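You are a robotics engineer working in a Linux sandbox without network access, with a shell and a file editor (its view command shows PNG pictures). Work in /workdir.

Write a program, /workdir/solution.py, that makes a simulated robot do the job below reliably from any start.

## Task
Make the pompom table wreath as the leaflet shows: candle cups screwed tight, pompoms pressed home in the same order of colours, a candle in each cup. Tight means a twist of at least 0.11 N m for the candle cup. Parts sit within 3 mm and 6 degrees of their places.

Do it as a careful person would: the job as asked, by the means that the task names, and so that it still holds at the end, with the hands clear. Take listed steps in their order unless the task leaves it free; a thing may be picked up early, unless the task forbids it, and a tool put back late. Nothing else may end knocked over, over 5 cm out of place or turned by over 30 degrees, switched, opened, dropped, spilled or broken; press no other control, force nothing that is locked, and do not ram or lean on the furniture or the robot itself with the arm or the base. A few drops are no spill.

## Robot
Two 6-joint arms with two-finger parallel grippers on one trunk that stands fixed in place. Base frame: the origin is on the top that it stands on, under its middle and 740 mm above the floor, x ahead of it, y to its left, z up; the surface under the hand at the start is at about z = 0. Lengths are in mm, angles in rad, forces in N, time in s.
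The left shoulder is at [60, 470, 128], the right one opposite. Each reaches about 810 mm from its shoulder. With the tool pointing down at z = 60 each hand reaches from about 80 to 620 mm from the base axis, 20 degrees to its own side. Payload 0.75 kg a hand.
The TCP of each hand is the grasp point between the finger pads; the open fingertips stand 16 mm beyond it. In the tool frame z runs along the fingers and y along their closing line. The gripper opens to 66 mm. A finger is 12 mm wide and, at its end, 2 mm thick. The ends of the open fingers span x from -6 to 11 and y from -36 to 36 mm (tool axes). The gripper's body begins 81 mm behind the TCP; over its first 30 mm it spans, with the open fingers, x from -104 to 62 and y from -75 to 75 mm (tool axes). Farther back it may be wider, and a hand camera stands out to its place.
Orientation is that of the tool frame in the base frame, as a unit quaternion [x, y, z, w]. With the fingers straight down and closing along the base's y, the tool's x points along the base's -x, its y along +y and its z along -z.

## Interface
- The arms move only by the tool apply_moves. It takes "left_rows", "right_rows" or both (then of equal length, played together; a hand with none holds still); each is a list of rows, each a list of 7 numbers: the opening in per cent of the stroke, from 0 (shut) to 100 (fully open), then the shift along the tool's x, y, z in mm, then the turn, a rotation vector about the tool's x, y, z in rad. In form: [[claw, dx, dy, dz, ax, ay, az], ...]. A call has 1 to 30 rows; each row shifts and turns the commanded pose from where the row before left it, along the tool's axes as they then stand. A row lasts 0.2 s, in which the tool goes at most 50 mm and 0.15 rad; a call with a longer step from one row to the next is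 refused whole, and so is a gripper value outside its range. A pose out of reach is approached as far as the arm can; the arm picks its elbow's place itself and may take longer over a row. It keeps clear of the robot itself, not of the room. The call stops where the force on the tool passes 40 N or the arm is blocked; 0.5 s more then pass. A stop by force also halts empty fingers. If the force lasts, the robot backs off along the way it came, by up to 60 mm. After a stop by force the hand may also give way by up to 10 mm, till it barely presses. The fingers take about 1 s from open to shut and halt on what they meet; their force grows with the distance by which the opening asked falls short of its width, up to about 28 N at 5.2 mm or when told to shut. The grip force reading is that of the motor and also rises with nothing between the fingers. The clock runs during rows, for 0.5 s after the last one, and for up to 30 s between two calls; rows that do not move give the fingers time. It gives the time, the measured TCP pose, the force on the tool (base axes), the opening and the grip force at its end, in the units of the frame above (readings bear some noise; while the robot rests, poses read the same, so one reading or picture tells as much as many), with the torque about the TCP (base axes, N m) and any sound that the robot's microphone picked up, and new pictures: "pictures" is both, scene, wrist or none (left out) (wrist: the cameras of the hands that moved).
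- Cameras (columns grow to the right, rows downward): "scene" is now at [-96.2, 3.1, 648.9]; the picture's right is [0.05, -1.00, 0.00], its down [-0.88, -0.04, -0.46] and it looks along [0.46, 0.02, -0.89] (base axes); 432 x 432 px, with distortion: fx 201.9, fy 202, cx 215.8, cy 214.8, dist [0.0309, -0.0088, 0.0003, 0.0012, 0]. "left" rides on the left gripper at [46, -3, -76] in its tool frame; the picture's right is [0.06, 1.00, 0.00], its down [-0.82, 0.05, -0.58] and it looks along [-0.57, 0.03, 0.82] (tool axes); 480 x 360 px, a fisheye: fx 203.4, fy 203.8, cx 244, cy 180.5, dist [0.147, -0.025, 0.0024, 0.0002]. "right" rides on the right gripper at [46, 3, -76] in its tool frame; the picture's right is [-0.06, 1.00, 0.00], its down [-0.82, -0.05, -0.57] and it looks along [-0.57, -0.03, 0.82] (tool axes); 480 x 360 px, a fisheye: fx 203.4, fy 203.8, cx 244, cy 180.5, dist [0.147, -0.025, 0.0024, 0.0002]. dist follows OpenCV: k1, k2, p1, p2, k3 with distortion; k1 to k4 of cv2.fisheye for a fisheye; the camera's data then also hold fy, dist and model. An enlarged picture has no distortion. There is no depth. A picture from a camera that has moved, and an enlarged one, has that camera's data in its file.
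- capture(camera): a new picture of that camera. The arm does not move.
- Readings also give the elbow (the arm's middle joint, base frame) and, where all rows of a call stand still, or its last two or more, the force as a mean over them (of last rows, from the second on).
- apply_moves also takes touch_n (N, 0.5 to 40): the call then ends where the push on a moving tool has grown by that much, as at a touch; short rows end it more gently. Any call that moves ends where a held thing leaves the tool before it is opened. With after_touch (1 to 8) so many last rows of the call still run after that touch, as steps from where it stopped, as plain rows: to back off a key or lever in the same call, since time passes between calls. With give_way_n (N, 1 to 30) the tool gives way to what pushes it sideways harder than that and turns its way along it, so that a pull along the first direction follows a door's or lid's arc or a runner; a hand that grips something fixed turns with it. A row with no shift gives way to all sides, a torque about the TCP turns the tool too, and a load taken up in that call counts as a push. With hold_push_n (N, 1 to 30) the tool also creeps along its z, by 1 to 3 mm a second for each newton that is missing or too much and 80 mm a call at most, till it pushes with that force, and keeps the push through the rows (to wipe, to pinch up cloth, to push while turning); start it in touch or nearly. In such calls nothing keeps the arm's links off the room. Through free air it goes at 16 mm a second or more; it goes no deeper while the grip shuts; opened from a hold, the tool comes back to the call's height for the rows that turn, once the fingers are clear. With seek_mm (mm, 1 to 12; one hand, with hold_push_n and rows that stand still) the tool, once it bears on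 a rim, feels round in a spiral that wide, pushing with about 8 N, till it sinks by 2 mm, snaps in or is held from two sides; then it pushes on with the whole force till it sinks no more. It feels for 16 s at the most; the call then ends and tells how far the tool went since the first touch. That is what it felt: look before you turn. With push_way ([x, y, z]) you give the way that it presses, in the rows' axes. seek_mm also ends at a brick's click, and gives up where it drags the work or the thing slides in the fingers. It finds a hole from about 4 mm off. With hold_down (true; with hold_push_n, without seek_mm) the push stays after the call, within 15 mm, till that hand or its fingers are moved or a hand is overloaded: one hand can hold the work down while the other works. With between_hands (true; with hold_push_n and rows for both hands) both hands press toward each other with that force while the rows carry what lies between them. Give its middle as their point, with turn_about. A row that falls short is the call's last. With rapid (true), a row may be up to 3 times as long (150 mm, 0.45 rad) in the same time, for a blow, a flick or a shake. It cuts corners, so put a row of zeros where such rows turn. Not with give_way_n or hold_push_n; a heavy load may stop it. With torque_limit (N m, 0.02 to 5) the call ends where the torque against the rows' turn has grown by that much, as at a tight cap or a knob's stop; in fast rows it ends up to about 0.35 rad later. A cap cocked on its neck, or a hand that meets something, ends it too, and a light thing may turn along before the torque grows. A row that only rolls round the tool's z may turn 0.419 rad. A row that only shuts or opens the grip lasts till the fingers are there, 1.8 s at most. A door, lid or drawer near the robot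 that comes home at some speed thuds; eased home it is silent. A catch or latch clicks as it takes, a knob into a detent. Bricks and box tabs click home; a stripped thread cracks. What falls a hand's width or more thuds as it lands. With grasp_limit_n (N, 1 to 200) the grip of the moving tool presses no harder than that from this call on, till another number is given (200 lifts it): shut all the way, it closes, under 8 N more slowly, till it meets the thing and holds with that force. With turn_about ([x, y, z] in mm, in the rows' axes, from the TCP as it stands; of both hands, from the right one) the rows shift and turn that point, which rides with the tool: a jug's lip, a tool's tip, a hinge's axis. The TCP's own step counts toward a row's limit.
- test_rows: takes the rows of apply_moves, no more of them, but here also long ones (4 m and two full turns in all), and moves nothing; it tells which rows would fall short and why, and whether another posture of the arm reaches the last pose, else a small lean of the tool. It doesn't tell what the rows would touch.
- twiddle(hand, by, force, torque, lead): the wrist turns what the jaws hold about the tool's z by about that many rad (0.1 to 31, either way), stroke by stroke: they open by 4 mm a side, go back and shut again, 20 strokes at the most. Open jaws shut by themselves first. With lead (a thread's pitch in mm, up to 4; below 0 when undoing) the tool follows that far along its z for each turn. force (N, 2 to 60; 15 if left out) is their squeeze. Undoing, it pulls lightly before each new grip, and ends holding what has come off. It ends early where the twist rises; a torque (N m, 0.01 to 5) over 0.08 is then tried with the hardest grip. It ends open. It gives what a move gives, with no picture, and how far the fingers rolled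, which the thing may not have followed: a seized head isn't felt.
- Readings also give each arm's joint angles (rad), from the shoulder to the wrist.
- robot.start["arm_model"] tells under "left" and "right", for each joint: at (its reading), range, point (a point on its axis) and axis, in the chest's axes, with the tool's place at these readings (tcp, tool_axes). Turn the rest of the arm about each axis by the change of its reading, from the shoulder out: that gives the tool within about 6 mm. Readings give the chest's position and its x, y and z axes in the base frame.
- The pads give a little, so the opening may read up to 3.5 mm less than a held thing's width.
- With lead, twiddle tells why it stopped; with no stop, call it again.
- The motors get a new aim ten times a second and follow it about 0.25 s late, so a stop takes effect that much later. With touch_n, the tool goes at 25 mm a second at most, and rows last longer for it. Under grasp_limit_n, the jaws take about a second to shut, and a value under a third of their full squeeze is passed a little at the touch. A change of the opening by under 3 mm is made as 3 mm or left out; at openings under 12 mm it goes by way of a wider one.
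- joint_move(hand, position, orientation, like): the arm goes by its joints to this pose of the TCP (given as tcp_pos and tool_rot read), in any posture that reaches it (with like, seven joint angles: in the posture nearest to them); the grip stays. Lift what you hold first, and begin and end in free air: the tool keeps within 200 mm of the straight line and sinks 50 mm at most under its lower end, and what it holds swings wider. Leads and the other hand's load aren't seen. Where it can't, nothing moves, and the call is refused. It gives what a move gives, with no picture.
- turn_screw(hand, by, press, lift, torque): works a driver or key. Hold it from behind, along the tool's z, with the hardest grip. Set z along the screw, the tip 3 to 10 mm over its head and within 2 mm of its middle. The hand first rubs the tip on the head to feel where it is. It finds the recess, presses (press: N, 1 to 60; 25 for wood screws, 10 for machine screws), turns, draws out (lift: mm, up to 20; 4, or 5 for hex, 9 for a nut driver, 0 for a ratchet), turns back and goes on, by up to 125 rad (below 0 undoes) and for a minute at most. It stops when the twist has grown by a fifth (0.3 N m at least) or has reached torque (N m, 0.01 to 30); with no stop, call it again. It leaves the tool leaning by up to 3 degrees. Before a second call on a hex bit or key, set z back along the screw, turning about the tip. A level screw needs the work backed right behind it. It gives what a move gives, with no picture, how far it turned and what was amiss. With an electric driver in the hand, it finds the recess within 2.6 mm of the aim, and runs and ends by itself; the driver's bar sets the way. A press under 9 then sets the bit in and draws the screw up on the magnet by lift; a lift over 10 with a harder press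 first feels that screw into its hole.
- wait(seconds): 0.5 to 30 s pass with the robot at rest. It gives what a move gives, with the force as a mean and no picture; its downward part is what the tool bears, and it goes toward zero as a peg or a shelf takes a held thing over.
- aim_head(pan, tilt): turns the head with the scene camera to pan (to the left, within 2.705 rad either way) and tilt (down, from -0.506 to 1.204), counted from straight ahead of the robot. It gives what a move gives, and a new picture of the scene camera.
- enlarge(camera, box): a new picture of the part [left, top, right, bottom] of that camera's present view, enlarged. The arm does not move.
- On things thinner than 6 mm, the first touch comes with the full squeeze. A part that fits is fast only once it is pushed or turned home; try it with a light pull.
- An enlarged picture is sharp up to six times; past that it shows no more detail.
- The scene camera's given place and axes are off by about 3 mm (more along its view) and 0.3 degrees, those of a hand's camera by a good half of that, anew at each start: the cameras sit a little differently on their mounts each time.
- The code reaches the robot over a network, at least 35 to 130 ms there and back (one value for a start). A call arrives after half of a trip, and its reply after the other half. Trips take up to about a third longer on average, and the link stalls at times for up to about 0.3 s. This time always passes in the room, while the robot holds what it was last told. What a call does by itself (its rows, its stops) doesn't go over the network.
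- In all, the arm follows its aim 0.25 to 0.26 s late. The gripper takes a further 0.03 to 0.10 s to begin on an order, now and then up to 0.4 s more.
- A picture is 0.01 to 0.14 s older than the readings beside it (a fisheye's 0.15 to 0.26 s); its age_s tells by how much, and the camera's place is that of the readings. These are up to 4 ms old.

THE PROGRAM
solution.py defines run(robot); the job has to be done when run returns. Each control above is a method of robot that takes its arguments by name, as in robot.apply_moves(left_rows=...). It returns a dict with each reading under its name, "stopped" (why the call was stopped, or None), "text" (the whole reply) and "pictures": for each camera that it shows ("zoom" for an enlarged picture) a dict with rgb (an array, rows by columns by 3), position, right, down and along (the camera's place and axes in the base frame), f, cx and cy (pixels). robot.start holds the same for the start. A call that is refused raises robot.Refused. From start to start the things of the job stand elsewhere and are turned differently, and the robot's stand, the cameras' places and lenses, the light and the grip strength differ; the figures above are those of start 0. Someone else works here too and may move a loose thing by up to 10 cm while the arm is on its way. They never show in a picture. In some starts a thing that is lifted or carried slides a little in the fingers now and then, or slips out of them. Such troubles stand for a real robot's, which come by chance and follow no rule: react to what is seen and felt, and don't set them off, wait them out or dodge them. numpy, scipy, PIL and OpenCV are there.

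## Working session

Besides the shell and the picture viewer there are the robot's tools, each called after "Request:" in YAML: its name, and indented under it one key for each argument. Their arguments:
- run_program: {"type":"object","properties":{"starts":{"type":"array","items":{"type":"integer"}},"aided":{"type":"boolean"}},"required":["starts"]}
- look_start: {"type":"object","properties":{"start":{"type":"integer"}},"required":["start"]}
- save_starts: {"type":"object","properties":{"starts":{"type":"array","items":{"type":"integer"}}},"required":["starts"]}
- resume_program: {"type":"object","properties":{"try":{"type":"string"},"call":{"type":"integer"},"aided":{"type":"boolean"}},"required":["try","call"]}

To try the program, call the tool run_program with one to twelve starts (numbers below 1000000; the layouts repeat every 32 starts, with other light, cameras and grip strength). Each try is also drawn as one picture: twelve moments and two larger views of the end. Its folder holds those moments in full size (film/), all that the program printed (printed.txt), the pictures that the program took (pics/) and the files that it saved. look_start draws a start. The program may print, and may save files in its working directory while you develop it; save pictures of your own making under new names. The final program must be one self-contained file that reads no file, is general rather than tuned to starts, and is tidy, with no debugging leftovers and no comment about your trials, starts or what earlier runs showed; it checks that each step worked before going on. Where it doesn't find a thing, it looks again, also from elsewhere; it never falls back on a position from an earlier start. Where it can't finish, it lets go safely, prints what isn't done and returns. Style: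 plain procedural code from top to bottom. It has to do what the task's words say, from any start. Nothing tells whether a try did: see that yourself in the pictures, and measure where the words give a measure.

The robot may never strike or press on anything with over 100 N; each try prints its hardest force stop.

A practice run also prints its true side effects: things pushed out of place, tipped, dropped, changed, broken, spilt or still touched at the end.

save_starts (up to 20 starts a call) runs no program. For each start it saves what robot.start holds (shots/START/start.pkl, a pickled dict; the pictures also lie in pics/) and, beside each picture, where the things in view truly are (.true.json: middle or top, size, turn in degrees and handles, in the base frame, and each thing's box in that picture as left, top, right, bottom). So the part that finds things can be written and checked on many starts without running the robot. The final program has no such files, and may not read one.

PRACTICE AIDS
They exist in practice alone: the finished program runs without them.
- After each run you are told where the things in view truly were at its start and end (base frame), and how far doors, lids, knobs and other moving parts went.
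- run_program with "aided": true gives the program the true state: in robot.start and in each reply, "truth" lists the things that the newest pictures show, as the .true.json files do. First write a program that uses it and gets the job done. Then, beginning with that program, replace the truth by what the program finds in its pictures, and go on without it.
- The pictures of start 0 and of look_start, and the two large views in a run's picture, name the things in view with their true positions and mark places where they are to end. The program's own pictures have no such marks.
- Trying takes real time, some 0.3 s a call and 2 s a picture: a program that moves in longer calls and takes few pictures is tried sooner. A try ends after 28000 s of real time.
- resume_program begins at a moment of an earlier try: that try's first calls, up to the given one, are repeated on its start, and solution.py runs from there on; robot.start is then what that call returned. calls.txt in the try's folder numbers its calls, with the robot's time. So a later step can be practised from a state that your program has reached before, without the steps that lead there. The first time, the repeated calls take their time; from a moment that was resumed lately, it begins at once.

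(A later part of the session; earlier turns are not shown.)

```bash
cd /workdir; cat src/d_see.py
```

```text
# ---------------------------------------------------------------------------------------------------------------------
# Seeing the parts. A thing has a kind, a centre and an axis that points to its foot or peg. A shape is a radius and
# the stretch that it takes up along that axis; a ball takes up none.

COLOURS = ("green", "red", "silver")
BALL = 21.3
PEG_END = 37.5
SHAPES = {"cup": (15.4, -15.5, 15.0), "rim": (15.3, -15.5, -15.0), "candle": (11.0, -53.5, 53.5),
          "peg": (3.0, 22.0, PEG_END), "green": (21.5, 0.0, 0.0), "red": (21.9, 0.0, 0.0), "silver": (21.5, 0.0, 0.0)}
CANDLE_SEAT = RING_TOP + 11
FINGER = np.array([[-74, -38, 33, 44], [-55, -31, 31, 29], [-40, -27, 27, 25], [-20, -19, 19, 15], [0, -7, 12, 7],
                   [16, -3, 8, 2]], float)  # z, lowest and highest x, thickness


def spread_directions(count):
    z, angles = np.linspace(-1, 1, count), 2.399963 * np.arange(count)
    return np.c_[np.sqrt(1 - z * z) * np.cos(angles), np.sqrt(1 - z * z) * np.sin(angles), z]


DIRECTIONS = spread_directions(2400)


def make_thing(kind, centre, axis=-UP, votes=0.0):
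    """Votes are the evidence so far for the way that it points."""
    return SimpleNamespace(kind=kind, centre=np.array(centre, float), axis=np.array(axis, float), votes=votes, clarity=0.0)


def seat_of(world, kind, place):
    """The part as it sits at its place on the ring."""
    height = {"cup": 15.5, "candle": CANDLE_SEAT - RING_TOP + 53.5}.get(kind, BALL + 1)
    return make_thing(kind, on_ring(world.ring, PLACES[place]) + height * UP)


def all_things(world):
    return world.things + [seat_of(world, kind, place) for kind, place in world.placed]


def ramp(x, low, high):
    return np.clip((x - low) / (high - low), 0, 1)


def finger_section(z):
    return [np.interp(z, FINGER[:, 0], FINGER[:, k]) for k in (1, 2, 3)]


def in_sight(view, points):
    """Whether points are in the picture and clear of the fingers of the hand that took it."""
    pixels = project(view, points)
    seen = in_picture(view, pixels) & (unit(points - view["eye"]) @ view["frame"][:, 2] > 0.52)
    if "covered" in view:
        seen &= sample(view["covered"], pixels) == 0
    if "tool" in view:
        frame, tcp, width = view["tool"]
        eye, ray = (view["eye"] - tcp) @ frame, (points - view["eye"]) @ frame
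        depth = np.linspace(-60, 17, 15)
        along = eye + ray[..., None, :] * ((depth - eye[2]) / np.maximum(ray[..., None, 2], 1e-3))[..., None]
        low, high, thick = finger_section(depth)
        out = np.abs(along[..., 1]) - width / 2
        seen &= ~((out > -2) & (out < thick + 2) & (along[..., 0] > low - 2) & (along[..., 0] < high + 2)).any(-1)
    return seen


def log_colours(view, near):
    per_mm = view["f"] / norm(near - view["eye"])
    return np.log(cv2.GaussianBlur(view["rgb"].astype(np.float32), (0, 0), max(0.6, 0.2 * per_mm)) + 10)


def colour_map(view, kind, near):
    """How much each pixel looks like this kind of part, from 0 to 1; near gives the picture's scale."""
    logs = log_colours(view, near)
    light, redder, bluer = logs[..., 1], logs[..., 0] - logs[..., 1], logs[..., 2] - logs[..., 1]
    warmth = redder - bluer
    if kind == "red":
        return ramp(redder, 0.3, 0.6) * ramp(bluer, -0.55, -0.35)
    if kind == "green":
        return ramp(-redder, 0.1, 0.3) * ramp(-bluer, 0.05, 0.2)
    if kind == "cup":
        return ramp(-bluer, 0.42, 0.68) * ramp(redder, -0.05, 0.08)
    if kind == "dull brass":
        return ramp(-bluer, 0.1, 0.3) * ramp(redder, -0.05, 0.08) * ramp(light, 4.9, 4.6)
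    if kind == "rim":
        return ramp(-bluer - 1.5 * redder, 0.1, 0.5) * ramp(redder, -0.05, 0.08)
    if kind == "peg":
        return ramp(warmth, 0.17, 0.42) * ramp(redder, 0.55, 0.4) * ramp(redder, 0.0, 0.08) * ramp(-bluer, 0.75, 0.6)
    if kind == "candle":
        plain = warmth[(np.abs(warmth) < 0.3) & (light > 4.4)]
        white = np.percentile(plain, 75) if plain.size > 1000 else 0.1
        return ramp(warmth - min(white, 0.18), 0.0, 0.05) * ramp(warmth, 0.42, 0.32) * ramp(light, 4.7, 4.95)
    per_mm = view["f"] / norm(near - view["eye"])
    shrink = min(1.0, 2.0 / per_mm)
    small = cv2.resize(view["rgb"][..., 1], None, fx=shrink, fy=shrink, interpolation=cv2.INTER_AREA)
    smooth = cv2.medianBlur(small, 5 if per_mm < 1.2 else 7).astype(np.float32)
    speckle = np.abs(cv2.GaussianBlur(small.astype(np.float32), (0, 0), 0.5) - smooth) / (smooth + 40)
    speckle = cv2.GaussianBlur(np.minimum(speckle, 0.06), (0, 0), 1.2)
    floor = np.percentile(speckle, 40)
    speckle = cv2.resize(ramp(speckle, floor + 0.006, floor + 0.02), light.shape[::-1], interpolation=cv2.INTER_LINEAR)
    return speckle * ramp(np.abs(redder) + np.abs(bluer), 0.4, 0.27) * ramp(light, 3.8, 4.1)


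def circle_points(centre, axis, radius, count):
    """Points round an axis; centre, axis and radius may be stacked."""
    first = unit(np.cross(axis, [0.31, 0.59, 0.75]))[..., None, :]
    second = np.cross(np.asarray(axis)[..., None, :], first)
    angles = np.arange(count)[:, None] * 2 * np.pi / count
    return np.asarray(centre)[..., None, :] + radius * (np.cos(angles) * first + np.sin(angles) * second)


def outline(view, shape, centre, axis, count=80):
    """Points of a shape that lie on its outline in a view, evenly spread."""
    radius, low, high = shape
    if low == high:
        sight, part = centre - view["eye"], min(radius / norm(centre - view["eye"]), 0.9)
        return circle_points(centre - sight * part ** 2, unit(sight), radius * np.sqrt(1 - part ** 2), count)
    cloud = circle_points(centre + np.outer([low, high], axis), axis, radius, 48).reshape(-1, 3)
    hull = cloud[cv2.convexHull(project(view, cloud).astype(np.float32), returnPoints=False)[:, 0]]
    hull = np.r_[hull, hull[:1]]
    along = np.r_[0, np.cumsum(norm(np.diff(project(view, hull), axis=0)))]
    marks = np.linspace(0, along[-1], count, endpoint=False)
    return np.stack([np.interp(marks, along, hull[:, k]) for k in range(3)], -1)


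def hidden_by_ball(view, centre, points, margin):
    ray = unit(points - view["eye"])
    return norm(np.cross(centre - view["eye"], ray)) < BALL + margin


def edge_layers(view, kind, centre, axis):
    """The shapes of a kind of part, each with an image that steps down at its outline."""
    image = colour_map(view, kind, centre)
    if kind == "candle":
        return [(kind, 1.5 * log_colours(view, centre)[..., 2] + 0.3 * image)]
    if kind != "cup":
        return [(kind, image)]
    layers = [(kind, 0.4 * image + 0.6 * np.maximum(image, colour_map(view, "dull brass", centre)))]
    return layers + [("rim", colour_map(view, "rim", centre))] * bool(unit(centre - view["eye"]) @ axis > 0.5)


def find_edges(view, name, image, centre, axis, reach, floor):
    """Outline points of a shape with their normals, the gaps to the edges seen, their strengths and which are in view."""
    points = outline(view, SHAPES[name], centre, axis)
    sight = unit(points - view["eye"])
    normals = unit(np.cross(np.roll(points, -1, 0) - np.roll(points, 1, 0), sight))
    normals *= np.sign((normals * (points - points.mean(0))).sum())
    offsets = np.arange(-reach - 1.5, reach + 1.51, 0.125)
    strips = points + np.cross(normals, sight) * np.array([-0.7, 0, 0.7])[:, None, None]
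    total = np.cumsum(sample(image, project(view, strips[:, :, None] + normals[:, None] * offsets[:, None])).mean(0), 1)
    steps, offsets = (2 * total[:, 12:-12] - total[:, :-24] - total[:, 24:]) / 12, offsets[12:-12] + 0.0625
    best = (steps * np.exp(-0.25 * (offsets / reach) ** 2)).argmax(1)
    usable = in_sight(view, points + normals * np.maximum(offsets[best] + 1.5, 0)[:, None]) & (points[:, 2] > floor)
    if name == "peg":
        usable &= ~hidden_by_ball(view, centre, points, 2.0)
    return points, normals, offsets[best], ramp(steps[np.arange(len(best)), best], 0.15, 0.45) * usable, usable


def fit_outline(view, layers, centre, axis, shift, swing, floor=-99.0, reaches=(7, 4, 2.5, 1.5, 1.5)):
    """Fit a part's outline to the edges in a view. The rows of shift and swing are the ways in which it may be off.

    Gives the centre, the axis and the share of the outline that lies on an edge."""
    ways = block_diag(np.reshape(shift, (-1, 3)), np.reshape(swing, (-1, 3)))
    amounts, share = np.zeros(len(ways)), 0.0
    here, facing = centre, axis
    for reach in reaches:
        edges = [find_edges(view, name, image, here, facing, reach, floor) for name, image in layers]
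        points, normals, gaps, strength, usable = [np.concatenate(part) for part in zip(*edges)]
        slopes = np.c_[normals, np.cross(points - here, normals)] @ ways.T
        change = np.zeros(len(ways))
        for scale in (2 * reach, reach, reach * 0.7):
            weight = strength / (1 + ((gaps - slopes @ change) / scale) ** 2) ** 2
            change = np.linalg.solve(slopes.T * weight @ slopes + np.eye(len(ways)), slopes.T * weight @ gaps - amounts)
        amounts = amounts + change
        fewest = 12 if layers[0][0] == "peg" else 30
        share = (strength * (np.abs(gaps - slopes @ change) < 1.5)).sum() / max(usable.sum(), fewest)
        moved = amounts @ ways
        here, facing = centre + moved[:3], turn(moved[3:]) @ axis
    return here, facing, share


def match_shape(view, image, shape, centres, axes):
    """For many poses at once, how well the shape covers a patch of the colour map and leaves its surroundings free."""
    radius, low, high = shape
    sight = unit(centres - view["eye"])
    across = circle_points(np.zeros(3), sight, 1.0, 20)
    axes = np.broadcast_to(axes, centres.shape)[:, None]
    middle = centres[:, None] + axes * (low + high) / 2
    if low == high:
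        reach = radius * across
    else:
        along = (across * axes).sum(-1, keepdims=True)
        reach = radius * unit(across - along * axes) * np.tanh(4 * np.sqrt(1.001 - along ** 2))
        reach = reach + axes * (high - low) / 2 * np.tanh(2.5 * along)
    rim = middle + reach
    means = []
    for points in (np.concatenate([rim - 0.25 * radius * across, middle + 0.4 * reach], 1), rim + (2 + 0.1 * radius) * across):
        seen = in_sight(view, points)
        means.append((sample(image, project(view, points)) * seen).sum(1) / np.maximum(seen.sum(1), 0.5 * seen.shape[1]))
    return means[0] - 0.8 * means[1]


def ground_under(world, points, radius=0.0):
    """Height at which a ball of this radius has its centre when it rests on the board at these places."""
    local = to_board(world, points)[..., :2]
    gaps = [(norm(np.maximum(np.abs(local - middle) - half, 0)), top) for middle, half, top in BLOCKS]
    gaps.append((np.maximum(np.abs(norm(points[..., :2] - world.ring[:2]) - RING_RADIUS) - 27, 0), RING_TOP))
    heights = [np.where(gap <= radius, top + np.sqrt(np.maximum(radius ** 2 - gap ** 2, 0)), radius) for gap, top in gaps]
    return np.max(heights, 0)


def on_table(world, points):
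    """Whether a part can lie here: on the table, and neither in the tub, on the leaflet nor on an arm's base."""
    x, y = np.moveaxis(to_board(world, points)[..., :2], -1, 0)
    bases = np.minimum(*[norm(points[..., :2] - shoulder_of(hand)[:2]) for hand in SIDE])
    return ((np.abs(y) < 600) & (x < 390) & (points[..., 0] > -80) & ((x < 195) | (y < -220) | (y > 500))
            & (bases > 105) & (norm(points[..., :2]) > 60))


def mouth_sign(view, centre, axis):
    """Evidence that a cup's foot is where the axis says: above 0 if so, below 0 if it is the other way round."""
    facing = unit(view["eye"] - centre) @ -axis
    end = centre - 15.5 * np.sign(facing) * axis
    light = np.log(view["rgb"][..., 1].astype(np.float32) + 10)
    rim, inside = [sample(light, project(view, circle_points(end, axis, radius, 24))) for radius in (13.6, 9.0)]
    return np.clip(np.median(rim - inside) / 0.15 - 1, -1, 1) * np.sign(facing) * ramp(abs(facing), 0.2, 0.5)


def settle_ball(world, view, centre):
    """Move a ball along its line of sight to where it rests on something and still has about the size seen."""
    ray = unit(centre - view["eye"])
    distance = norm(centre - view["eye"])
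    slides = np.arange(-45.0, 45.0, 0.5)
    places = centre + slides[:, None] * ray
    spread = 1 + 0.025 * distance
    seats = np.r_[on_board(world, RACK_HOLES) + BALL * UP, on_ring(world.ring, RING_HOLES) + (BALL + 1) * UP]
    resting = np.minimum(np.abs(places[:, 2] - ground_under(world, places, BALL)) + 1.5,
                         norm(places[:, None] - seats).min(1) / 2)
    return places[((slides / spread) ** 2 + (resting / 1.5) ** 2).argmin()]


def flame_sign(view, centre, axis):
    """Evidence that a candle's foot is where the axis says."""
    ends = centre + np.array([[-64, -61, -58], [64, 61, 58]])[..., None] * axis
    flames = np.where(in_sight(view, ends), sample(colour_map(view, "peg", centre), project(view, ends)), 0.4).mean(1)
    return flames[0] - flames[1]


def peg_votes(view, centre, axes):
    """For each of these directions, the evidence that a ball's peg points that way."""
    logs, wood = log_colours(view, centre), colour_map(view, "peg", centre)
    sight = unit(centre - view["eye"])
    side = unit(np.cross(axes, sight))[:, None]
    ahead = np.cross(sight, side)
    stations = centre + np.array([25.0, 28.0, 31.0, 33.5, 36.0])[:, None] * axes[:, None]
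    tips = centre + PEG_END * axes[:, None] + ahead * 2.5 * np.abs(axes @ sight)[:, None, None]
    inner = np.concatenate([stations + 1.5 * side, stations - 1.5 * side, tips - 1.3 * ahead], 1)
    outer = np.concatenate([stations + 4.8 * side, stations - 4.8 * side, tips + 1.8 * ahead], 1)
    inner_pixels = project(view, inner)
    contrast = norm(sample(logs, inner_pixels) - sample(logs, project(view, outer)))
    evidence = sample(wood, inner_pixels) * ramp(contrast, 0.06, 0.3)
    behind = hidden_by_ball(view, centre, inner, 1.0) & ((inner - centre) @ sight > 0)
    evidence = (evidence - 0.4) * (in_sight(view, outer) & ~behind)
    return 2 * np.minimum(evidence[:, :5], evidence[:, 5:10]).sum(1) + 4 * evidence[:, 10]


def vote_on_axis(world, view, thing):
    """Add what a view tells about the way a resting thing points."""
    if thing.kind in COLOURS:
        thing.votes = 0.6 * thing.votes + peg_votes(view, thing.centre, DIRECTIONS)
        tips = thing.centre + PEG_END * DIRECTIONS
        odds = thing.votes - 0.7 * np.clip(ground_under(world, tips) - tips[:, 2], 0, 6) - ramp(DIRECTIONS[:, 2], 0.1, 0.7)
        if norm(all_holes(world, world.ring) + BALL * UP - thing.centre).min() < 5:
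            odds[0] = thing.votes[0] + 8
        thing.axis = DIRECTIONS[odds.argmax()]
    else:
        sign = mouth_sign if thing.kind == "cup" else flame_sign
        thing.votes = thing.votes + sign(view, thing.centre, thing.axis)
        if thing.votes < -1.5 * abs(thing.axis[2]):
            thing.axis, thing.votes = -thing.axis, -thing.votes


def fit_thing(world, view, thing):
    """Refine a resting thing on one view; gives the thing and how much of its outline fits."""
    layers = edge_layers(view, thing.kind, thing.centre, thing.axis)
    if thing.kind in COLOURS:
        centre, _, share = fit_outline(view, layers, thing.centre, thing.axis, 12 * np.eye(3), [])
        return make_thing(thing.kind, settle_ball(world, view, centre), thing.axis, thing.votes), share
    around = ground_under(world, circle_points(thing.centre, UP, 17, 8))
    level = thing.kind == "candle" or np.ptp(around) == 0
    swing = np.diag([0.002, 0.002, 0.3] if level else [0.04, 0.04, 0.3])
    floor = thing.centre[2] - 27 if thing.kind == "candle" and thing.axis[2] < -0.5 else -99
    centre, axis, share = fit_outline(view, layers, thing.centre, thing.axis, np.diag([8, 8, 0.1 if level else 0.8]), swing, floor)
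    return make_thing(thing.kind, centre, axis, thing.votes), share


def shows_candle(view, candle, wood):
    """Whether a standing candle's pale body is seen just above its seat; wood is a point of bare wood near it."""
    side = unit(np.cross(candle.centre - view["eye"], UP))
    body = (candle.centre + np.arange(-20, 5, 4)[:, None, None] * UP + np.array([-5, 0, 5])[:, None] * side).reshape(-1, 3)
    logs = log_colours(view, candle.centre)
    here, bare = [sample(logs, project(view, points)) for points in (body[in_sight(view, body)], circle_points(wood, UP, 12, 12))]
    bare = bare[np.argsort(bare[:, 0] - bare[:, 2])[-3]]
    warmth = (here[:, 0] - here[:, 2]) / (bare[0] - bare[2])
    return ((warmth > 0.05) & (warmth < 0.72) & (here[:, 1] > bare[1] - 0.4)).sum() > 0.6 * len(body)


def resting_poses(world, kind, places):
    """The centres and axes with which a part may rest at these places."""
    radius, _, half = SHAPES[kind]
    flat = places * [1, 1, 0]
    if kind in COLOURS:
        return [(flat + ground_under(world, places, BALL)[:, None] * UP, -UP)]
    ground = ground_under(world, places)[:, None]
    foot = ground if kind == "cup" else np.where(ground == RING_TOP, CANDLE_SEAT, np.minimum(ground, BOARD_TOP))
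    turns = np.arange(0, np.pi, np.pi / (8 if kind == "cup" else 16))
    return [(flat + (foot + half) * UP, -UP)] + [(flat + (ground + radius) * UP, np.array([np.cos(a), np.sin(a), 0]))
                                                 for a in turns]


def judge_guess(world, view, kind, score, centre, axis):
    """Fit a guessed part to a view and set its clarity, which stays 0 where there is no such part."""
    thing, share = fit_thing(world, view, make_thing(kind, centre, axis))
    if share > 0.35 and (kind != "candle" or abs(flame_sign(view, thing.centre, thing.axis)) > 0.3):
        thing.clarity = score + share
        if kind == "cup":
            mouth = mouth_sign(view, thing.centre, thing.axis)
            thing.clarity += 0.25 + 0.4 * mouth if axis[2] else 0.1 * abs(mouth)
    return thing


def find_kind(world, view, kind, places):
    image = colour_map(view, kind, places.mean(0))
    smeared = cv2.blur(image, (15, 15) if kind != "candle" else (7, 7))
    guesses, found = [], []
    for centres, axis in resting_poses(world, kind, places):
        centres = centres[sample(smeared, project(view, centres)) > (0.6 if kind in ("candle", "silver") else 0.25)]
        centres = centres[on_table(world, centres + axis * SHAPES[kind][1]) & on_table(world, centres - axis * SHAPES[kind][1])]
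        if len(centres):
            scores = match_shape(view, image, SHAPES[kind], centres, axis)
            guesses += [(score, centre, axis) for score, centre in zip(scores, centres) if score > 0.5]
    guesses.sort(key=lambda guess: -guess[0])
    while guesses:
        score, centre, axis = guesses[0]
        ray = unit(centre - view["eye"])
        others = np.array([guess[1] for guess in guesses]) - centre
        if kind == "candle":
            along = unit(axis - ray * (axis @ ray))
            others = others - along * np.clip(others @ along, -50, 50)[:, None]
        gaps = norm(np.cross(others, ray))
        rivals = [guess for guess, gap in zip(guesses, gaps) if gap < 14 and guess[2][2] != axis[2] and kind == "cup"]
        fits = [judge_guess(world, view, kind, *guess) for guess in guesses[:1] + rivals[:1]]
        found += sorted([fit for fit in fits if fit.clarity > 0], key=lambda fit: -fit.clarity)[:1]
        guesses = [guess for guess, gap in zip(guesses, gaps) if gap > 22]
    return found


def cover_up(world, view):
    """The view without the leaflet and the known candles, which would be taken for other things."""
    covered = np.zeros(view["rgb"].shape[:2], np.uint8)
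    edges = [on_board(world, np.linspace(LEAFLET, np.roll(LEAFLET, -1, 0), 20, axis=1).reshape(-1, 3))]
    edges += [outline(view, (12.5, -66, 28), thing.centre, thing.axis) for thing in all_things(world) if thing.kind == "candle"]
    for edge in edges:
        edge = edge[unit(edge - view["eye"]) @ view["frame"][:, 2] > 0.2]
        if len(edge) > 2:
            cv2.fillPoly(covered, [np.round(project(view, edge)).astype(np.int32)], 1)
    return dict(view, covered=covered)


def find_things(world, view, middle, half, kinds=("cup",) + COLOURS):
    """The parts that a view shows within a patch of the table."""
    places, view = plan_grid(middle, half, 4.0, 30).reshape(-1, 3), cover_up(world, view)
    return [thing for kind in kinds for thing in find_kind(world, view, kind, places)]
```

```bash
cd /workdir; cat src/e_plan.py
```

```text
# ---------------------------------------------------------------------------------------------------------------------
# Planning: what is in the way, and which grips and ways keep clear of it. An arm's load is a thing in the tool's axes.

WIDTH = {"cup": 31.0, "candle": 21.0, "green": 41.0, "red": 41.0, "silver": 41.0}
OPENING = {"cup": 48.0, "candle": 40.0, "green": 57.0, "red": 57.0, "silver": 57.0}
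HOVER = {"cup": 65.0, "candle": 90.0, "green": 65.0, "red": 65.0, "silver": 65.0}
# Balls that cover the gripper's rail, cameras and wrist, as x, y, z and radius in the tool's axes.
HAND_BALLS = np.array([[x, y, -88, 19] for x in (-26, -2, 21) for y in np.linspace(-65, 65, 7)] + [[51, 0, -84, 20]]
                      + [[x, y, z, 26] for x, z in ((-100, -112), (-78, -122), (-100, -126)) for y in (-10, 10)]
                      + [[-8, 4, z, 48] for z in (-140, -195)], float)


def hand_balls(width, load=None):
    """Balls that cover a hand with its fingers this far open, and what it holds."""
    balls = []
    for z in (15, 8, 0, -10, -20, -30, -41, -53, -66):
        low, high, thick = finger_section(z)
        balls += [[x, side * (width / 2 + out), z, 1 + 0.04 * (16 - z)] for side in (-1, 1) for out in (0, thick)
                  for x in np.linspace(low, high, 2 + int((high - low) / 17))]
    if load is not None:
        stations = {"cup": [(0, 22)], "candle": [(t, 13) for t in range(-60, 50, 13)]}.get(load.kind, [(0, 22), (34, 4)])
        balls += [[*(load.centre + along * load.axis), radius] for along, radius in stations]
    return np.r_[balls, HAND_BALLS]


def gap_from(outside):
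    """Signed distance to a solid, from how far points lie outside each of its bounds."""
    outside = np.stack(np.broadcast_arrays(*outside), -1)
    return norm(np.maximum(outside, 0)) + np.minimum(outside.max(-1), 0)


def thing_gap(thing, points):
    radius, low, high = SHAPES[thing.kind]
    if thing.kind in COLOURS:
        return norm(points - thing.centre) - radius
    along = (points - thing.centre) @ thing.axis
    flame = 18 * (thing.kind == "candle")
    return gap_from([norm(points - thing.centre - along[..., None] * thing.axis) - radius - 1, low - flame - along, along - high])


def room_gap(world, points, things):
    """Distance of points from the table, what is fixed on it, the ring and these things."""
    local, z = to_board(world, points), points[..., 2]
    low, high = local.reshape(-1, 3).min(0) - 60, local.reshape(-1, 3).max(0) + 60
    gaps = [z, gap_from([np.abs(norm(points[..., :2] - world.ring[:2]) - RING_RADIUS) - 27, z - RING_TOP])]
    for blocks, margin in ((BLOCKS, 0), (CLUTTER, 4)):
        gaps += [gap_from([np.abs(local[..., 0] - x) - half[0], np.abs(local[..., 1] - y) - half[1], z - top]) - margin
                 for (x, y), half, top in blocks if (np.add((x, y), half) > low[:2]).all() and (np.subtract((x, y), half) < high[:2]).all()]
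    front = unit(np.cross(LEAFLET[3] - LEAFLET[0], LEAFLET[1] - LEAFLET[0]))
    gaps.append(gap_from([(local - LEAFLET[0]) @ front, np.abs(local[..., 1]) - LEAFLET[1, 1], z - LEAFLET[2, 2]]) - 6)
    gaps.append(norm(points[..., :2]) - 60)
    gaps += [gap_from([norm(points[..., :2] - shoulder_of(hand)[:2]) - 110, z - 180]) for hand in SIDE]
    gaps += [thing_gap(thing, points) for thing in things
             if (np.abs(to_board(world, thing.centre) - (low + high) / 2) < (high - low) / 2 + 40).all()]
    return np.min(gaps, 0)


def hand_gap(world, frames, tcps, balls, things):
    """The least clearance of a hand at each of these poses."""
    points = tcps[..., None, :] + balls[:, :3] @ np.swapaxes(frames, -1, -2)
    return (room_gap(world, points, things) - balls[:, 3]).min(-1)


def posture_cost(arm, q):
    """How awkward these joint angles are; infinite where the arm can't work safely."""
    knee, pitch = q[..., 2] - STRAIGHT_ELBOW, q[..., 4]
    out = norm(UPPER_ARM) * np.sin(q[..., 1] + STRAIGHT_ELBOW) + FOREARM * np.sin(q[..., 1] + q[..., 2])
    fine = (((q > Q_LOW + 0.06) & (q < Q_HIGH - 0.06)).all(-1) & (knee > 0.22) & (pitch > 0.3) & (out > 170)
            & ((pitch < 1.65) | (np.abs(q[..., 5]) < 2.2)))
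    cost = (ramp(knee, 0.55, 0.2) + ramp(pitch, 0.7, 0.3) + ramp(pitch, 1.6, 2.1) + ramp(np.abs(q[..., 3]), 0.8, 2.4)
            + 0.4 * ramp(np.abs(q[..., 5]), 1.0, 3.0))
    return np.where(fine, cost, np.inf)


def pose_costs(world, arm, frames, tcps, costs, width, height, things, wanted=1):
    """Costs of poses that are come down to from a height, raised by awkwardness and tightness.

    They are checked from the cheapest on, till so many clear ones are found; all others cost infinitely."""
    q = joints_for(arm, frames, tcps)
    costs = costs + posture_cost(arm, q) + 0.3 * posture_cost(arm, joints_for(arm, frames, tcps + height * UP))
    if not arm.parked:
        costs = costs + 0.4 * np.minimum(norm(np.nan_to_num(q - arm.q)), 1.5)
    order = np.argsort(costs)[:np.isfinite(costs).sum()]
    checked, balls = np.full(len(costs), np.inf), hand_balls(width)
    for first in range(0, len(order), 60):
        chunk = order[first:first + 60]
        gaps = np.full(len(chunk), np.inf)
        for up in (0, 0.2 * height, 0.5 * height, height):
            if len(chunk):
                gaps = np.minimum(gaps, hand_gap(world, frames[chunk], tcps[chunk] + up * UP, balls, things))
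                chunk, gaps = chunk[gaps > world.least_gap], gaps[gaps > world.least_gap]
        checked[chunk] = costs[chunk] + 2 * np.clip(1 - gaps / 5, 0, 3) ** 2
        if np.isfinite(checked).sum() >= wanted and checked.min() < costs[order[first]] + 1.5:
            break
    return checked


def frames_with(held, axis, count=48):
    """The tool frames in which what is held along the axes held points along axis."""
    def basis(a):
        side = unit(np.cross(a, [0.31, 0.59, 0.75]))
        return np.stack([a, side, np.cross(a, side)], -1)

    spins = turn(np.outer(np.arange(count) * 2 * np.pi / count, axis)) @ basis(axis)
    return spins @ np.swapaxes(basis(held), -1, -2)[..., None, :, :]


def slant_of(axis):
    """The angle in degrees by which a held axis points from the fingers toward the hand's camera."""
    return np.degrees(np.arctan2(axis[..., 0], axis[..., 2]))


def grip_cost(kind, axis):
    """How badly a part that is held along this axis suits being put in its place; infinite if it can't be."""
    low, best, high, sideways = {"cup": (-7, 0, 7, 0.1), "candle": (-10, 20, 60, 0.1)}.get(kind, (17, 32, 60, 0.45))
    slant, side = slant_of(axis), np.abs(axis[..., 1])
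    return np.where((slant > low) & (slant < high) & (side < sideways), ((slant - best) / 16) ** 2 + 6 * side ** 2, np.inf)


def plan_put(world, arm, load, goal, height):
    """The best tool pose that holds the load as the thing goal lies, with its cost."""
    frames = frames_with(load.axis, goal.axis)
    tcps = goal.centre - frames @ load.centre
    costs = np.where(frames[:, 2, 2] < -0.4, 1.5 * frames[:, 2, 1] ** 2, np.inf)
    costs = pose_costs(world, arm, frames, tcps, costs, WIDTH[load.kind] + 10, height, all_things(world))
    best = costs.argmin()
    return SimpleNamespace(cost=costs[best], frame=frames[best], tcp=tcps[best], goal=goal)


def plan_delivery(world, arm, load, place):
    goal = seat_of(world, load.kind, place)
    goal.centre += (5 if load.kind in COLOURS else 0) * UP
    plan = plan_put(world, arm, load, goal, {"cup": 28, "candle": 65}.get(load.kind, 32))
    plan.cost += grip_cost(load.kind, load.axis)
    return plan


def hand_for(world, place, hand):
    """The hand that serves a place; for one in the middle, the given hand."""
    y = PLACES[place, 1]
    return hand if abs(y) < 1 else "left" if y > 0 else "right"


def plan_rest(world, arm, load, place):
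    """Where and how to put the load down on the bare table, so that it can be taken up again in a better way."""
    taker = hand_for(world, place, arm.hand)
    spots = np.array([[x, y * SIDE[taker], 0] for x in (125, 150) for y in (250, 200, 150, 300)] if taker == arm.hand
                     else [[150, y, 0] for y in (0, 45, -45)], float)
    crowding = [sum(ramp(norm((thing.centre - spot)[:2]), 150, 50) ** 2 for thing in world.things) for spot in spots]
    spot = spots[np.argmin(np.array(crowding) + 0.01 * np.arange(len(spots)))]
    toward = np.arctan2(*(shoulder_of(taker) - spot)[1::-1])
    ways = {"cup": [(0, 0, 16), (15, 1, 19.5), (90, 4, 16.5)], "candle": [(90, 0, 12)]}.get(load.kind, [(68, 0, 22), (90, 1.5, 22), (112, 4, 22)])
    best = SimpleNamespace(cost=np.inf)
    for slope, cost, height in ways:
        for veer in (0, 0.6, -0.6, 1.2, -1.2)[:1 + 4 * bool(slope)]:
            if cost + abs(veer) < best.cost:
                axis = tool_frame(toward + veer, np.radians(slope))[:, 2]
                plan = plan_put(world, arm, load, make_thing(load.kind, spot + height * UP, axis), 60)
                plan.cost += cost + abs(veer)
                best = plan if plan.cost < best.cost else best
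    return best


def held_centres(thing, axes):
    """Where in the tool's axes a thing's centre is to lie when it is gripped along these axes."""
    if thing.kind in COLOURS:
        return np.broadcast_to([2.5, 0, 3], axes.shape)
    if abs(thing.axis[2]) < 0.5:
        return np.broadcast_to([2.5, 0, 6.5 if thing.kind == "cup" else 9], axes.shape)
    return ([0, 0, 0] if thing.kind == "cup" else [2, 0, 3]) - 6.5 * np.sign(thing.axis[2]) * axes


def plan_pick(world, arm, thing, place):
    """The best way to pick a thing up: one that lets the arm put it in its place, else one to put it down better."""
    slants, sides = np.meshgrid(np.radians(np.arange(-176, 181, 8)), [0, 0.2, -0.2, 0.4, -0.4] if thing.kind in COLOURS else [0])
    axes = unit(np.stack([np.sin(slants), np.tan(sides), np.cos(slants)], -1).reshape(-1, 3))
    centres, frames = held_centres(thing, axes), frames_with(axes, thing.axis)
    grips = np.repeat(np.arange(len(axes)), frames.shape[1])
    frames = frames.reshape(-1, 3, 3)
    usable = (frames[:, 2, 2] < -0.5) & (np.abs(frames[:, 2, 1]) < 0.45)
    grips, frames = grips[usable], frames[usable]
    tcps = thing.centre - (frames @ centres[grips, :, None])[..., 0]
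    leaning = 5 * frames[:, 2, 1] ** 2
    suits = grip_cost(thing.kind, axes)[grips]
    plain = 0.4 * np.abs(slant_of(axes)[grips] - 40) / 45 + 3 * axes[grips, 1] ** 2 + (1 + frames[:, 2, 2])
    best = SimpleNamespace(cost=np.inf)
    for direct, costs in ((True, leaning + suits), (False, leaning + plain)):
        costs = pose_costs(world, arm, frames, tcps, costs, OPENING[thing.kind] + min(world.least_gap, 0), HOVER[thing.kind],
                           all_things(world), 30)
        tried = set()
        for k in np.argsort(costs)[:np.isfinite(costs).sum()]:
            start = costs[k] - suits[k] if direct else costs[k] + 6
            if grips[k] in tried or start > best.cost or len(tried) == (12 if direct else 6):
                continue
            tried.add(grips[k])
            load = make_thing(thing.kind, centres[grips[k]], axes[grips[k]])
            cost = start + (plan_delivery if direct else plan_rest)(world, arm, load, place).cost
            if cost < best.cost:
                best = SimpleNamespace(cost=cost, arm=arm, thing=thing, frame=frames[k], tcp=tcps[k], load=load, direct=direct)
        if best.cost < 7:
            break
    return best


def plan_way(world, arm, goal):
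    """A joint path to a posture, lifted by the shoulder just as high as it must be to keep clear."""
    ends = np.array([arm.q, goal])
    tcps = chain(arm.hand, ends)[1]
    balls = hand_balls(max(arm.width, arm.claw * STROKE / 100), arm.load)
    best, best_margin = None, -15.0
    for level in (0, 100, 130, 160, 195, 235, 280, 330):
        lifts = np.clip((level - tcps[:, 2]) / norm((tcps - shoulder_of(arm.hand))[:, :2]), 0, 0.7)
        corners = np.r_[ends[:1], ends - np.outer(lifts, LIFT), ends[1:]]
        path = np.concatenate([np.linspace(a, b, int(np.abs(b - a).max() / 0.04) + 2) for a, b in zip(corners, corners[1:])])
        frames, points = tool_pose(arm, path)
        gaps = hand_gap(world, frames, points, balls, all_things(world))
        along = np.r_[0, np.cumsum(norm(np.diff(points, axis=0)))]
        needed = np.minimum(np.minimum(gaps[0] + 0.3 * along, gaps[-1] + 0.3 * (along[-1] - along)) - 3, 18)
        margin = (gaps - needed).min()
        if margin > best_margin:
            best, best_margin = path, margin
        if margin >= 0:
            break
    if best is None:
        raise Trouble("no clear way")
    return best


def travel(world, arm, frame, tcp):
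    goal = joints_for(arm, frame, tcp)
    if not np.isfinite(goal).all():
        raise Trouble("a pose is out of reach")
    follow(arm, plan_way(world, arm, goal))
    if np.abs(arm.q - goal).max() > 0.1:
        sync_aim(arm)
        raise Trouble("the arm fell short")


def park_pose(arm):
    return tool_frame(0), np.array([330, 520 * SIDE[arm.hand], 250])


def park(world, arm):
    if not arm.parked:
        travel(world, arm, *park_pose(arm))
        arm.parked = True
```

```bash
cd /workdir; cat src/f_find.py
```

```text
# ---------------------------------------------------------------------------------------------------------------------
# Keeping track of where everything is. world.things are the loose parts, world.placed those that are on the ring.

NEAR_PATCHES = [(x, y, 0) for x in (-95, 105) for y in range(-500, 501, 200)]
FAR_PATCHES = [(-295, y, 0) for y in range(-400, 401, 200)] + [(300, -310, 0), (300, -510, 0), (-420, 200, 0), (-420, -200, 0)]
# Hand poses from which each arm learns its errors: x, y, z, heading, tilt and lean, mirrored for the right hand.
LEARNING_POSES = [(-30, 110, 210, -0.6, 0, 0), (0, 90, 160, -2.2, -0.1, 0), (-40, 90, 150, -1.0, 0.45, 0),
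                  (-10, 110, 150, 0.7, 0.1, -0.3), (-20, 220, 200, 0, -0.15, 0)]


def calibrate(world, arm):
    side = SIDE[arm.hand]
    for x, y, z, heading, tilt, lean in LEARNING_POSES:
        frame, tcp = tool_frame(side * heading, tilt, side * lean), on_board(world, [x, side * y, z])
        while not joints_for(arm, frame, tcp)[2] > STRAIGHT_ELBOW + 0.5:
            tcp = tcp + 5 * unit((shoulder_of(arm.hand) - tcp) * [1, 1, 0])
        travel(world, arm, frame, tcp)
        look(world, arm)
    dbg("calib", arm.hand, np.degrees(arm.error[:6]), arm.error[6:9], arm.error[12:15])
    park(world, arm)


def nearest(things, thing, within):
    """The nearest of the things that is of the same kind and within a distance, if any."""
    gaps = [norm(other.centre - thing.centre) if other.kind == thing.kind else np.inf for other in things]
    return things[int(np.argmin(gaps))] if min(gaps, default=np.inf) < within else None


def forget(world, thing):
    world.things = [other for other in world.things if other is not thing]


def note_thing(world, view, thing):
    """Enter a thing seen in a view in the list of loose parts, unless it is a placed one or a clearer one lies there."""
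    seats = [seat_of(world, kind, place) for kind, place in world.placed]
    rivals = [other for other in world.things if norm(other.centre - thing.centre) < 25]
    if any(thing_gap(seat, thing.centre) < 6 for seat in seats) or any(other.clarity > thing.clarity for other in rivals):
        return
    vote_on_axis(world, view, thing)
    for other in rivals:
        forget(world, other)
    world.things.append(thing)


def missing(world, kind):
    return len(STEPS[kind]) - sum(thing.kind == kind for thing in all_things(world))


def zoom_patch(world, patch):
    corners = [[x, y, z] for x in (-120, 120) for y in (-120, 120) for z in (10, 50)]
    return on_board(world, patch), zoom_scene(world, on_board(world, np.add(patch, corners)))


def gather(world, patches):
    """List the loose parts anew from scene views; gives the kinds and places of all that may show the ring."""
    world.things, marks = [], []
    for hole in STAND_HOLES:
        candle = make_thing("candle", on_board(world, hole * [1, 1, 0] + (BOARD_TOP + 53.5) * UP))
        wood = on_board(world, [-40, hole[1], STAND_TOP])
        view = min(patches, key=lambda patch: norm(patch[0] - wood))[1]
        if shows_candle(view, candle, wood):
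            candle.clarity = 3.0
            world.things.append(candle)
    for middle, view in patches:
        for thing in find_things(world, view, middle, (108, 108)):
            marks.append((thing.kind, thing.centre))
            note_thing(world, view, thing)
        marks += [("hole", hole) for hole in at_height(view, find_holes(view, middle, (110, 110)), RING_TOP)]
    return marks


def follow_ring(world, marks):
    """Match the ring's holes and parts with the marks seen; tells whether it has been moved."""
    filled = {place: kind for kind, place in world.placed if kind != "candle"}
    kinds = [filled.get(place, "hole" if place in HOLES else "stud") for place in range(16)]
    marks = [(kind, complex(*place[:2])) for kind, place in marks if norm(place[:2] - world.ring[:2]) < 270]
    seen, model = np.array([place for _, place in marks], complex), PLACES[:, 0] + 1j * PLACES[:, 1]
    alike = np.reshape([[kind == other for other in kinds] for kind, _ in marks], (-1, 16))
    i, j = np.nonzero(alike)
    spans, lengths = seen[i] - seen[i][:, None], model[j] - model[j][:, None]
    a, b = np.nonzero(np.triu((np.abs(lengths) > 120) & (np.abs(np.abs(spans) - np.abs(lengths)) < 5)))
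    turns = np.angle(spans[a, b] / lengths[a, b] / np.exp(1j * world.ring[2]))
    best = (3.5, None)
    for first, second, change in zip(a, b, turns):
        rotor = np.exp(1j * (world.ring[2] + change))
        middle = (seen[i[first]] + seen[i[second]] - rotor * (model[j[first]] + model[j[second]])) / 2
        fits = alike * np.clip(1 - (np.abs(seen[:, None] - middle - rotor * model) / 8) ** 2, 0, 1)
        score = fits.max(0).sum() - 1.5 * abs(change)
        if score > best[0]:
            best = (score, np.array([middle.real, middle.imag, world.ring[2] + change]))
    ring_touched(world)
    dbg("ring match", best[0], best[1], world.ring)
    if best[1] is None or norm(on_ring(best[1], PLACES) - on_ring(world.ring, PLACES)).max() < 7:
        return False
    world.ring, world.ring_spread = best[1], np.diag([4.0, 4.0, 0.03]) ** 2
    return True


def survey(world):
    """With both arms out of the way, find the ring and all loose parts anew."""
    for arm in world.arms.values():
        park(world, arm)
    patches = [zoom_patch(world, patch) for patch in NEAR_PATCHES]
    if follow_ring(world, gather(world, patches)):
        follow_ring(world, gather(world, patches))
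    for patch in FAR_PATCHES:
        if any(missing(world, kind) > 0 for kind in ("cup",) + COLOURS):
            patches.append(zoom_patch(world, patch))
            for thing in find_things(world, patches[-1][1], patches[-1][0], (108, 108)):
                note_thing(world, patches[-1][1], thing)
    for middle, view in patches:
        if missing(world, "candle") > 0:
            for thing in find_things(world, view, middle, (108, 108), ["candle"]):
                note_thing(world, view, thing)
    dbg("survey", [missing(world, kind) for kind in STEPS], *[describe(world, thing) for thing in world.things])
    keep("things", world)


def take_turn(world, hand):
    """The arm that is to work, with the other one out of its way."""
    for arm in world.arms.values():
        if arm.hand != hand:
            park(world, arm)
    return world.arms[hand]


def look_from_above(world, arm, point):
    """A view of a point from about a hand's length above it, or None where the arm can't get there."""
    frames = tool_frame(np.arange(0, 6.2, 0.39)[:, None], [-0.2, 0.1, 0.4, 0.7]).reshape(-1, 3, 3)
    tcps = point - 165 * frames[:, :, 2]
    costs = pose_costs(world, arm, frames, tcps, 4 + 4 * frames[:, 2, 2], STROKE + 30, 0, all_things(world))
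    if not np.isfinite(costs.min()):
        return None
    arm.claw = 100.0
    travel(world, arm, frames[costs.argmin()], tcps[costs.argmin()])
    return look(world, arm)


def sweep(world, kind):
    """Search with the hand cameras for parts that the scene camera doesn't show."""
    sides = sorted(SIDE, key=lambda hand: sum(thing.kind == kind and thing.centre[1] * SIDE[hand] > 0 for thing in all_things(world)))
    spots = [(70, 400), (-90, 440), (-200, 280), (-40, 240), (120, 200), (-20, 40), (-290, 120), (40, 540), (280, 340), (280, 520)]
    for hand in sides:
        for x, y in spots:
            point = on_board(world, [x, y * SIDE[hand], 30])
            if missing(world, kind) > 0 and on_table(world, point):
                view = look_from_above(world, take_turn(world, hand), point)
                for thing in find_things(world, view, point, (140, 140), [kind]) if view else []:
                    note_thing(world, view, thing)


def look_again(world, arm, thing):
    """From just above a thing, find it and its neighbours anew; gives the thing as it lies now."""
    view = look(world, arm)
    stand = min(on_board(world, STAND_HOLES), key=lambda hole: norm(hole - thing.centre))
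    in_stand = thing.kind == "candle" and norm((stand - thing.centre)[:2]) < 5
    kinds = ("cup",) + COLOURS
    if thing.kind == "candle" and not in_stand:
        forget(world, thing)
        kinds = ("candle",) + kinds
    seen = find_things(world, view, thing.centre, (130, 130), kinds)
    for other in seen:
        known = nearest(world.things, other, 25)
        if known is not None and other.kind in COLOURS:
            known.centre = other.centre
        elif known is None or known is thing:
            if known is thing and abs(other.axis @ thing.axis) > 0.8:
                other.axis, other.votes = other.axis * np.sign(other.axis @ thing.axis), thing.votes
            forget(world, known)
            note_thing(world, view, other)
    if in_stand:
        fitted, share = fit_thing(world, view, thing)
        dbg("stand", share, fitted.centre - thing.centre)
        if share > 0.35 and norm(fitted.centre - thing.centre) < 5:
            return thing
    elif thing.kind in COLOURS and nearest(seen, thing, 1e-6):
        return refine(world, arm, thing)
    forget(world, thing)
    others = [other for other in seen if any(other is listed for listed in world.things)]
    found = nearest(others, thing, 140)
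    if found is None:
        raise Trouble(f"the {thing.kind} part isn't where it was seen")
    return refine(world, arm, found)


def refine(world, arm, thing):
    """Settle a resting thing's place and direction on an enlarged hand picture."""
    reach = 45 if thing.kind != "candle" else 70
    view = cover_up(world, zoom_hand(arm, thing.centre + reach * DIRECTIONS[::100])) if thing.kind != "candle" else None
    if view is not None:
        fitted, share = fit_thing(world, view, thing)
        if share > 0.35:
            thing.centre, thing.axis = fitted.centre, fitted.axis
        vote_on_axis(world, view, thing)
        dbg("refine", share, describe(world, thing), true_near(world, thing.centre))
    return thing


def load_in_room(arm):
    frame, tcp = tool_pose(arm)
    return make_thing(arm.load.kind, tcp + frame @ arm.load.centre, frame @ arm.load.axis)


def end_of(thing):
    return thing.centre + {"cup": 15.5, "candle": 53.5}.get(thing.kind, PEG_END) * thing.axis


def show_load(world, arm, plan):
    """Carry the load to a pose near the planned one in which the hand's camera sees it against the bare mat."""
    load, end = arm.load, end_of(arm.load)
    probes = np.r_[[end] * 4, circle_points(load.centre, unit(load.centre - arm.mount), 24, 4)]
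    spots = plan_grid(on_board(world, [7.5, 0, 0]), (180, 420), 20, 105).reshape(-1, 3)
    backs = np.repeat([0, 0.3, 0.6, 0.9], len(spots))
    frames = plan.frame @ about_y(backs)
    tcps = np.tile(spots, (4, 1)) - frames @ end
    eyes, sights = tcps + frames @ arm.mount, unit(probes - arm.mount) @ np.swapaxes(frames, 1, 2)
    costs = backs + norm(tcps - plan.tcp) / 120
    for height in (30, 55):
        behind = eyes[:, None] + sights * ((height - eyes[:, 2:]) / np.minimum(sights[..., 2], -0.05))[..., None]
        on_mat = (np.abs(to_board(world, behind)[..., :2] - BLOCKS[0][0]) < np.array(BLOCKS[0][1]) - 25).all(-1)
        costs = costs + 0.6 * (1 - on_mat * ramp(room_gap(world, behind, all_things(world)), 5, 20)).sum(-1)
    costs = costs + posture_cost(arm, joints_for(arm, frames, tcps))
    best = np.argsort(costs)[:150]
    gaps = hand_gap(world, frames[best], tcps[best], hand_balls(arm.width, load), all_things(world))
    best = best[np.argmin(costs[best] + 20 * ramp(gaps, 15, 0))]
    travel(world, arm, frames[best], tcps[best])


def measure_load(world, arm):
    """See how the load sits in the fingers; tells whether that was seen well."""
    frame, tcp = tool_pose(arm)
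    thing = load_in_room(arm)
    ends = [thing.centre, end_of(thing)]
    view = zoom_hand(arm, np.concatenate([end + reach * DIRECTIONS[::100] for end, reach in zip(ends, (29, 18))]))
    layers = edge_layers(view, thing.kind, thing.centre, thing.axis)
    swing = [] if thing.kind in COLOURS else 0.15 * frame[:, 1]
    centre, axis, share = fit_outline(view, layers, thing.centre, thing.axis, np.diag([5, 1, 5]) @ frame.T, swing,
                                      reaches=(9, 6, 4, 2.5, 1.5, 1.5))
    dbg("load", thing.kind, share, arm.load.centre, frame.T @ (centre - tcp))
    if thing.kind in COLOURS:
        axis = DIRECTIONS[(peg_votes(view, centre, DIRECTIONS) + 2 * DIRECTIONS @ axis).argmax()]
        _, axis, peg_share = fit_outline(view, edge_layers(view, "peg", centre, axis), centre, axis, [], 0.1 * np.eye(3),
                                         reaches=(3, 2, 1.2, 1.2))
        share = min(share, peg_share)
    dbg("  axis", share, slant_of(arm.load.axis), arm.load.axis[1], slant_of(frame.T @ axis), (frame.T @ axis)[1])
    keep("load", make_thing(thing.kind, centre, axis), thing)
    arm.load.centre, arm.load.axis = frame.T @ (centre - tcp), frame.T @ axis
    return share > 0.3
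```

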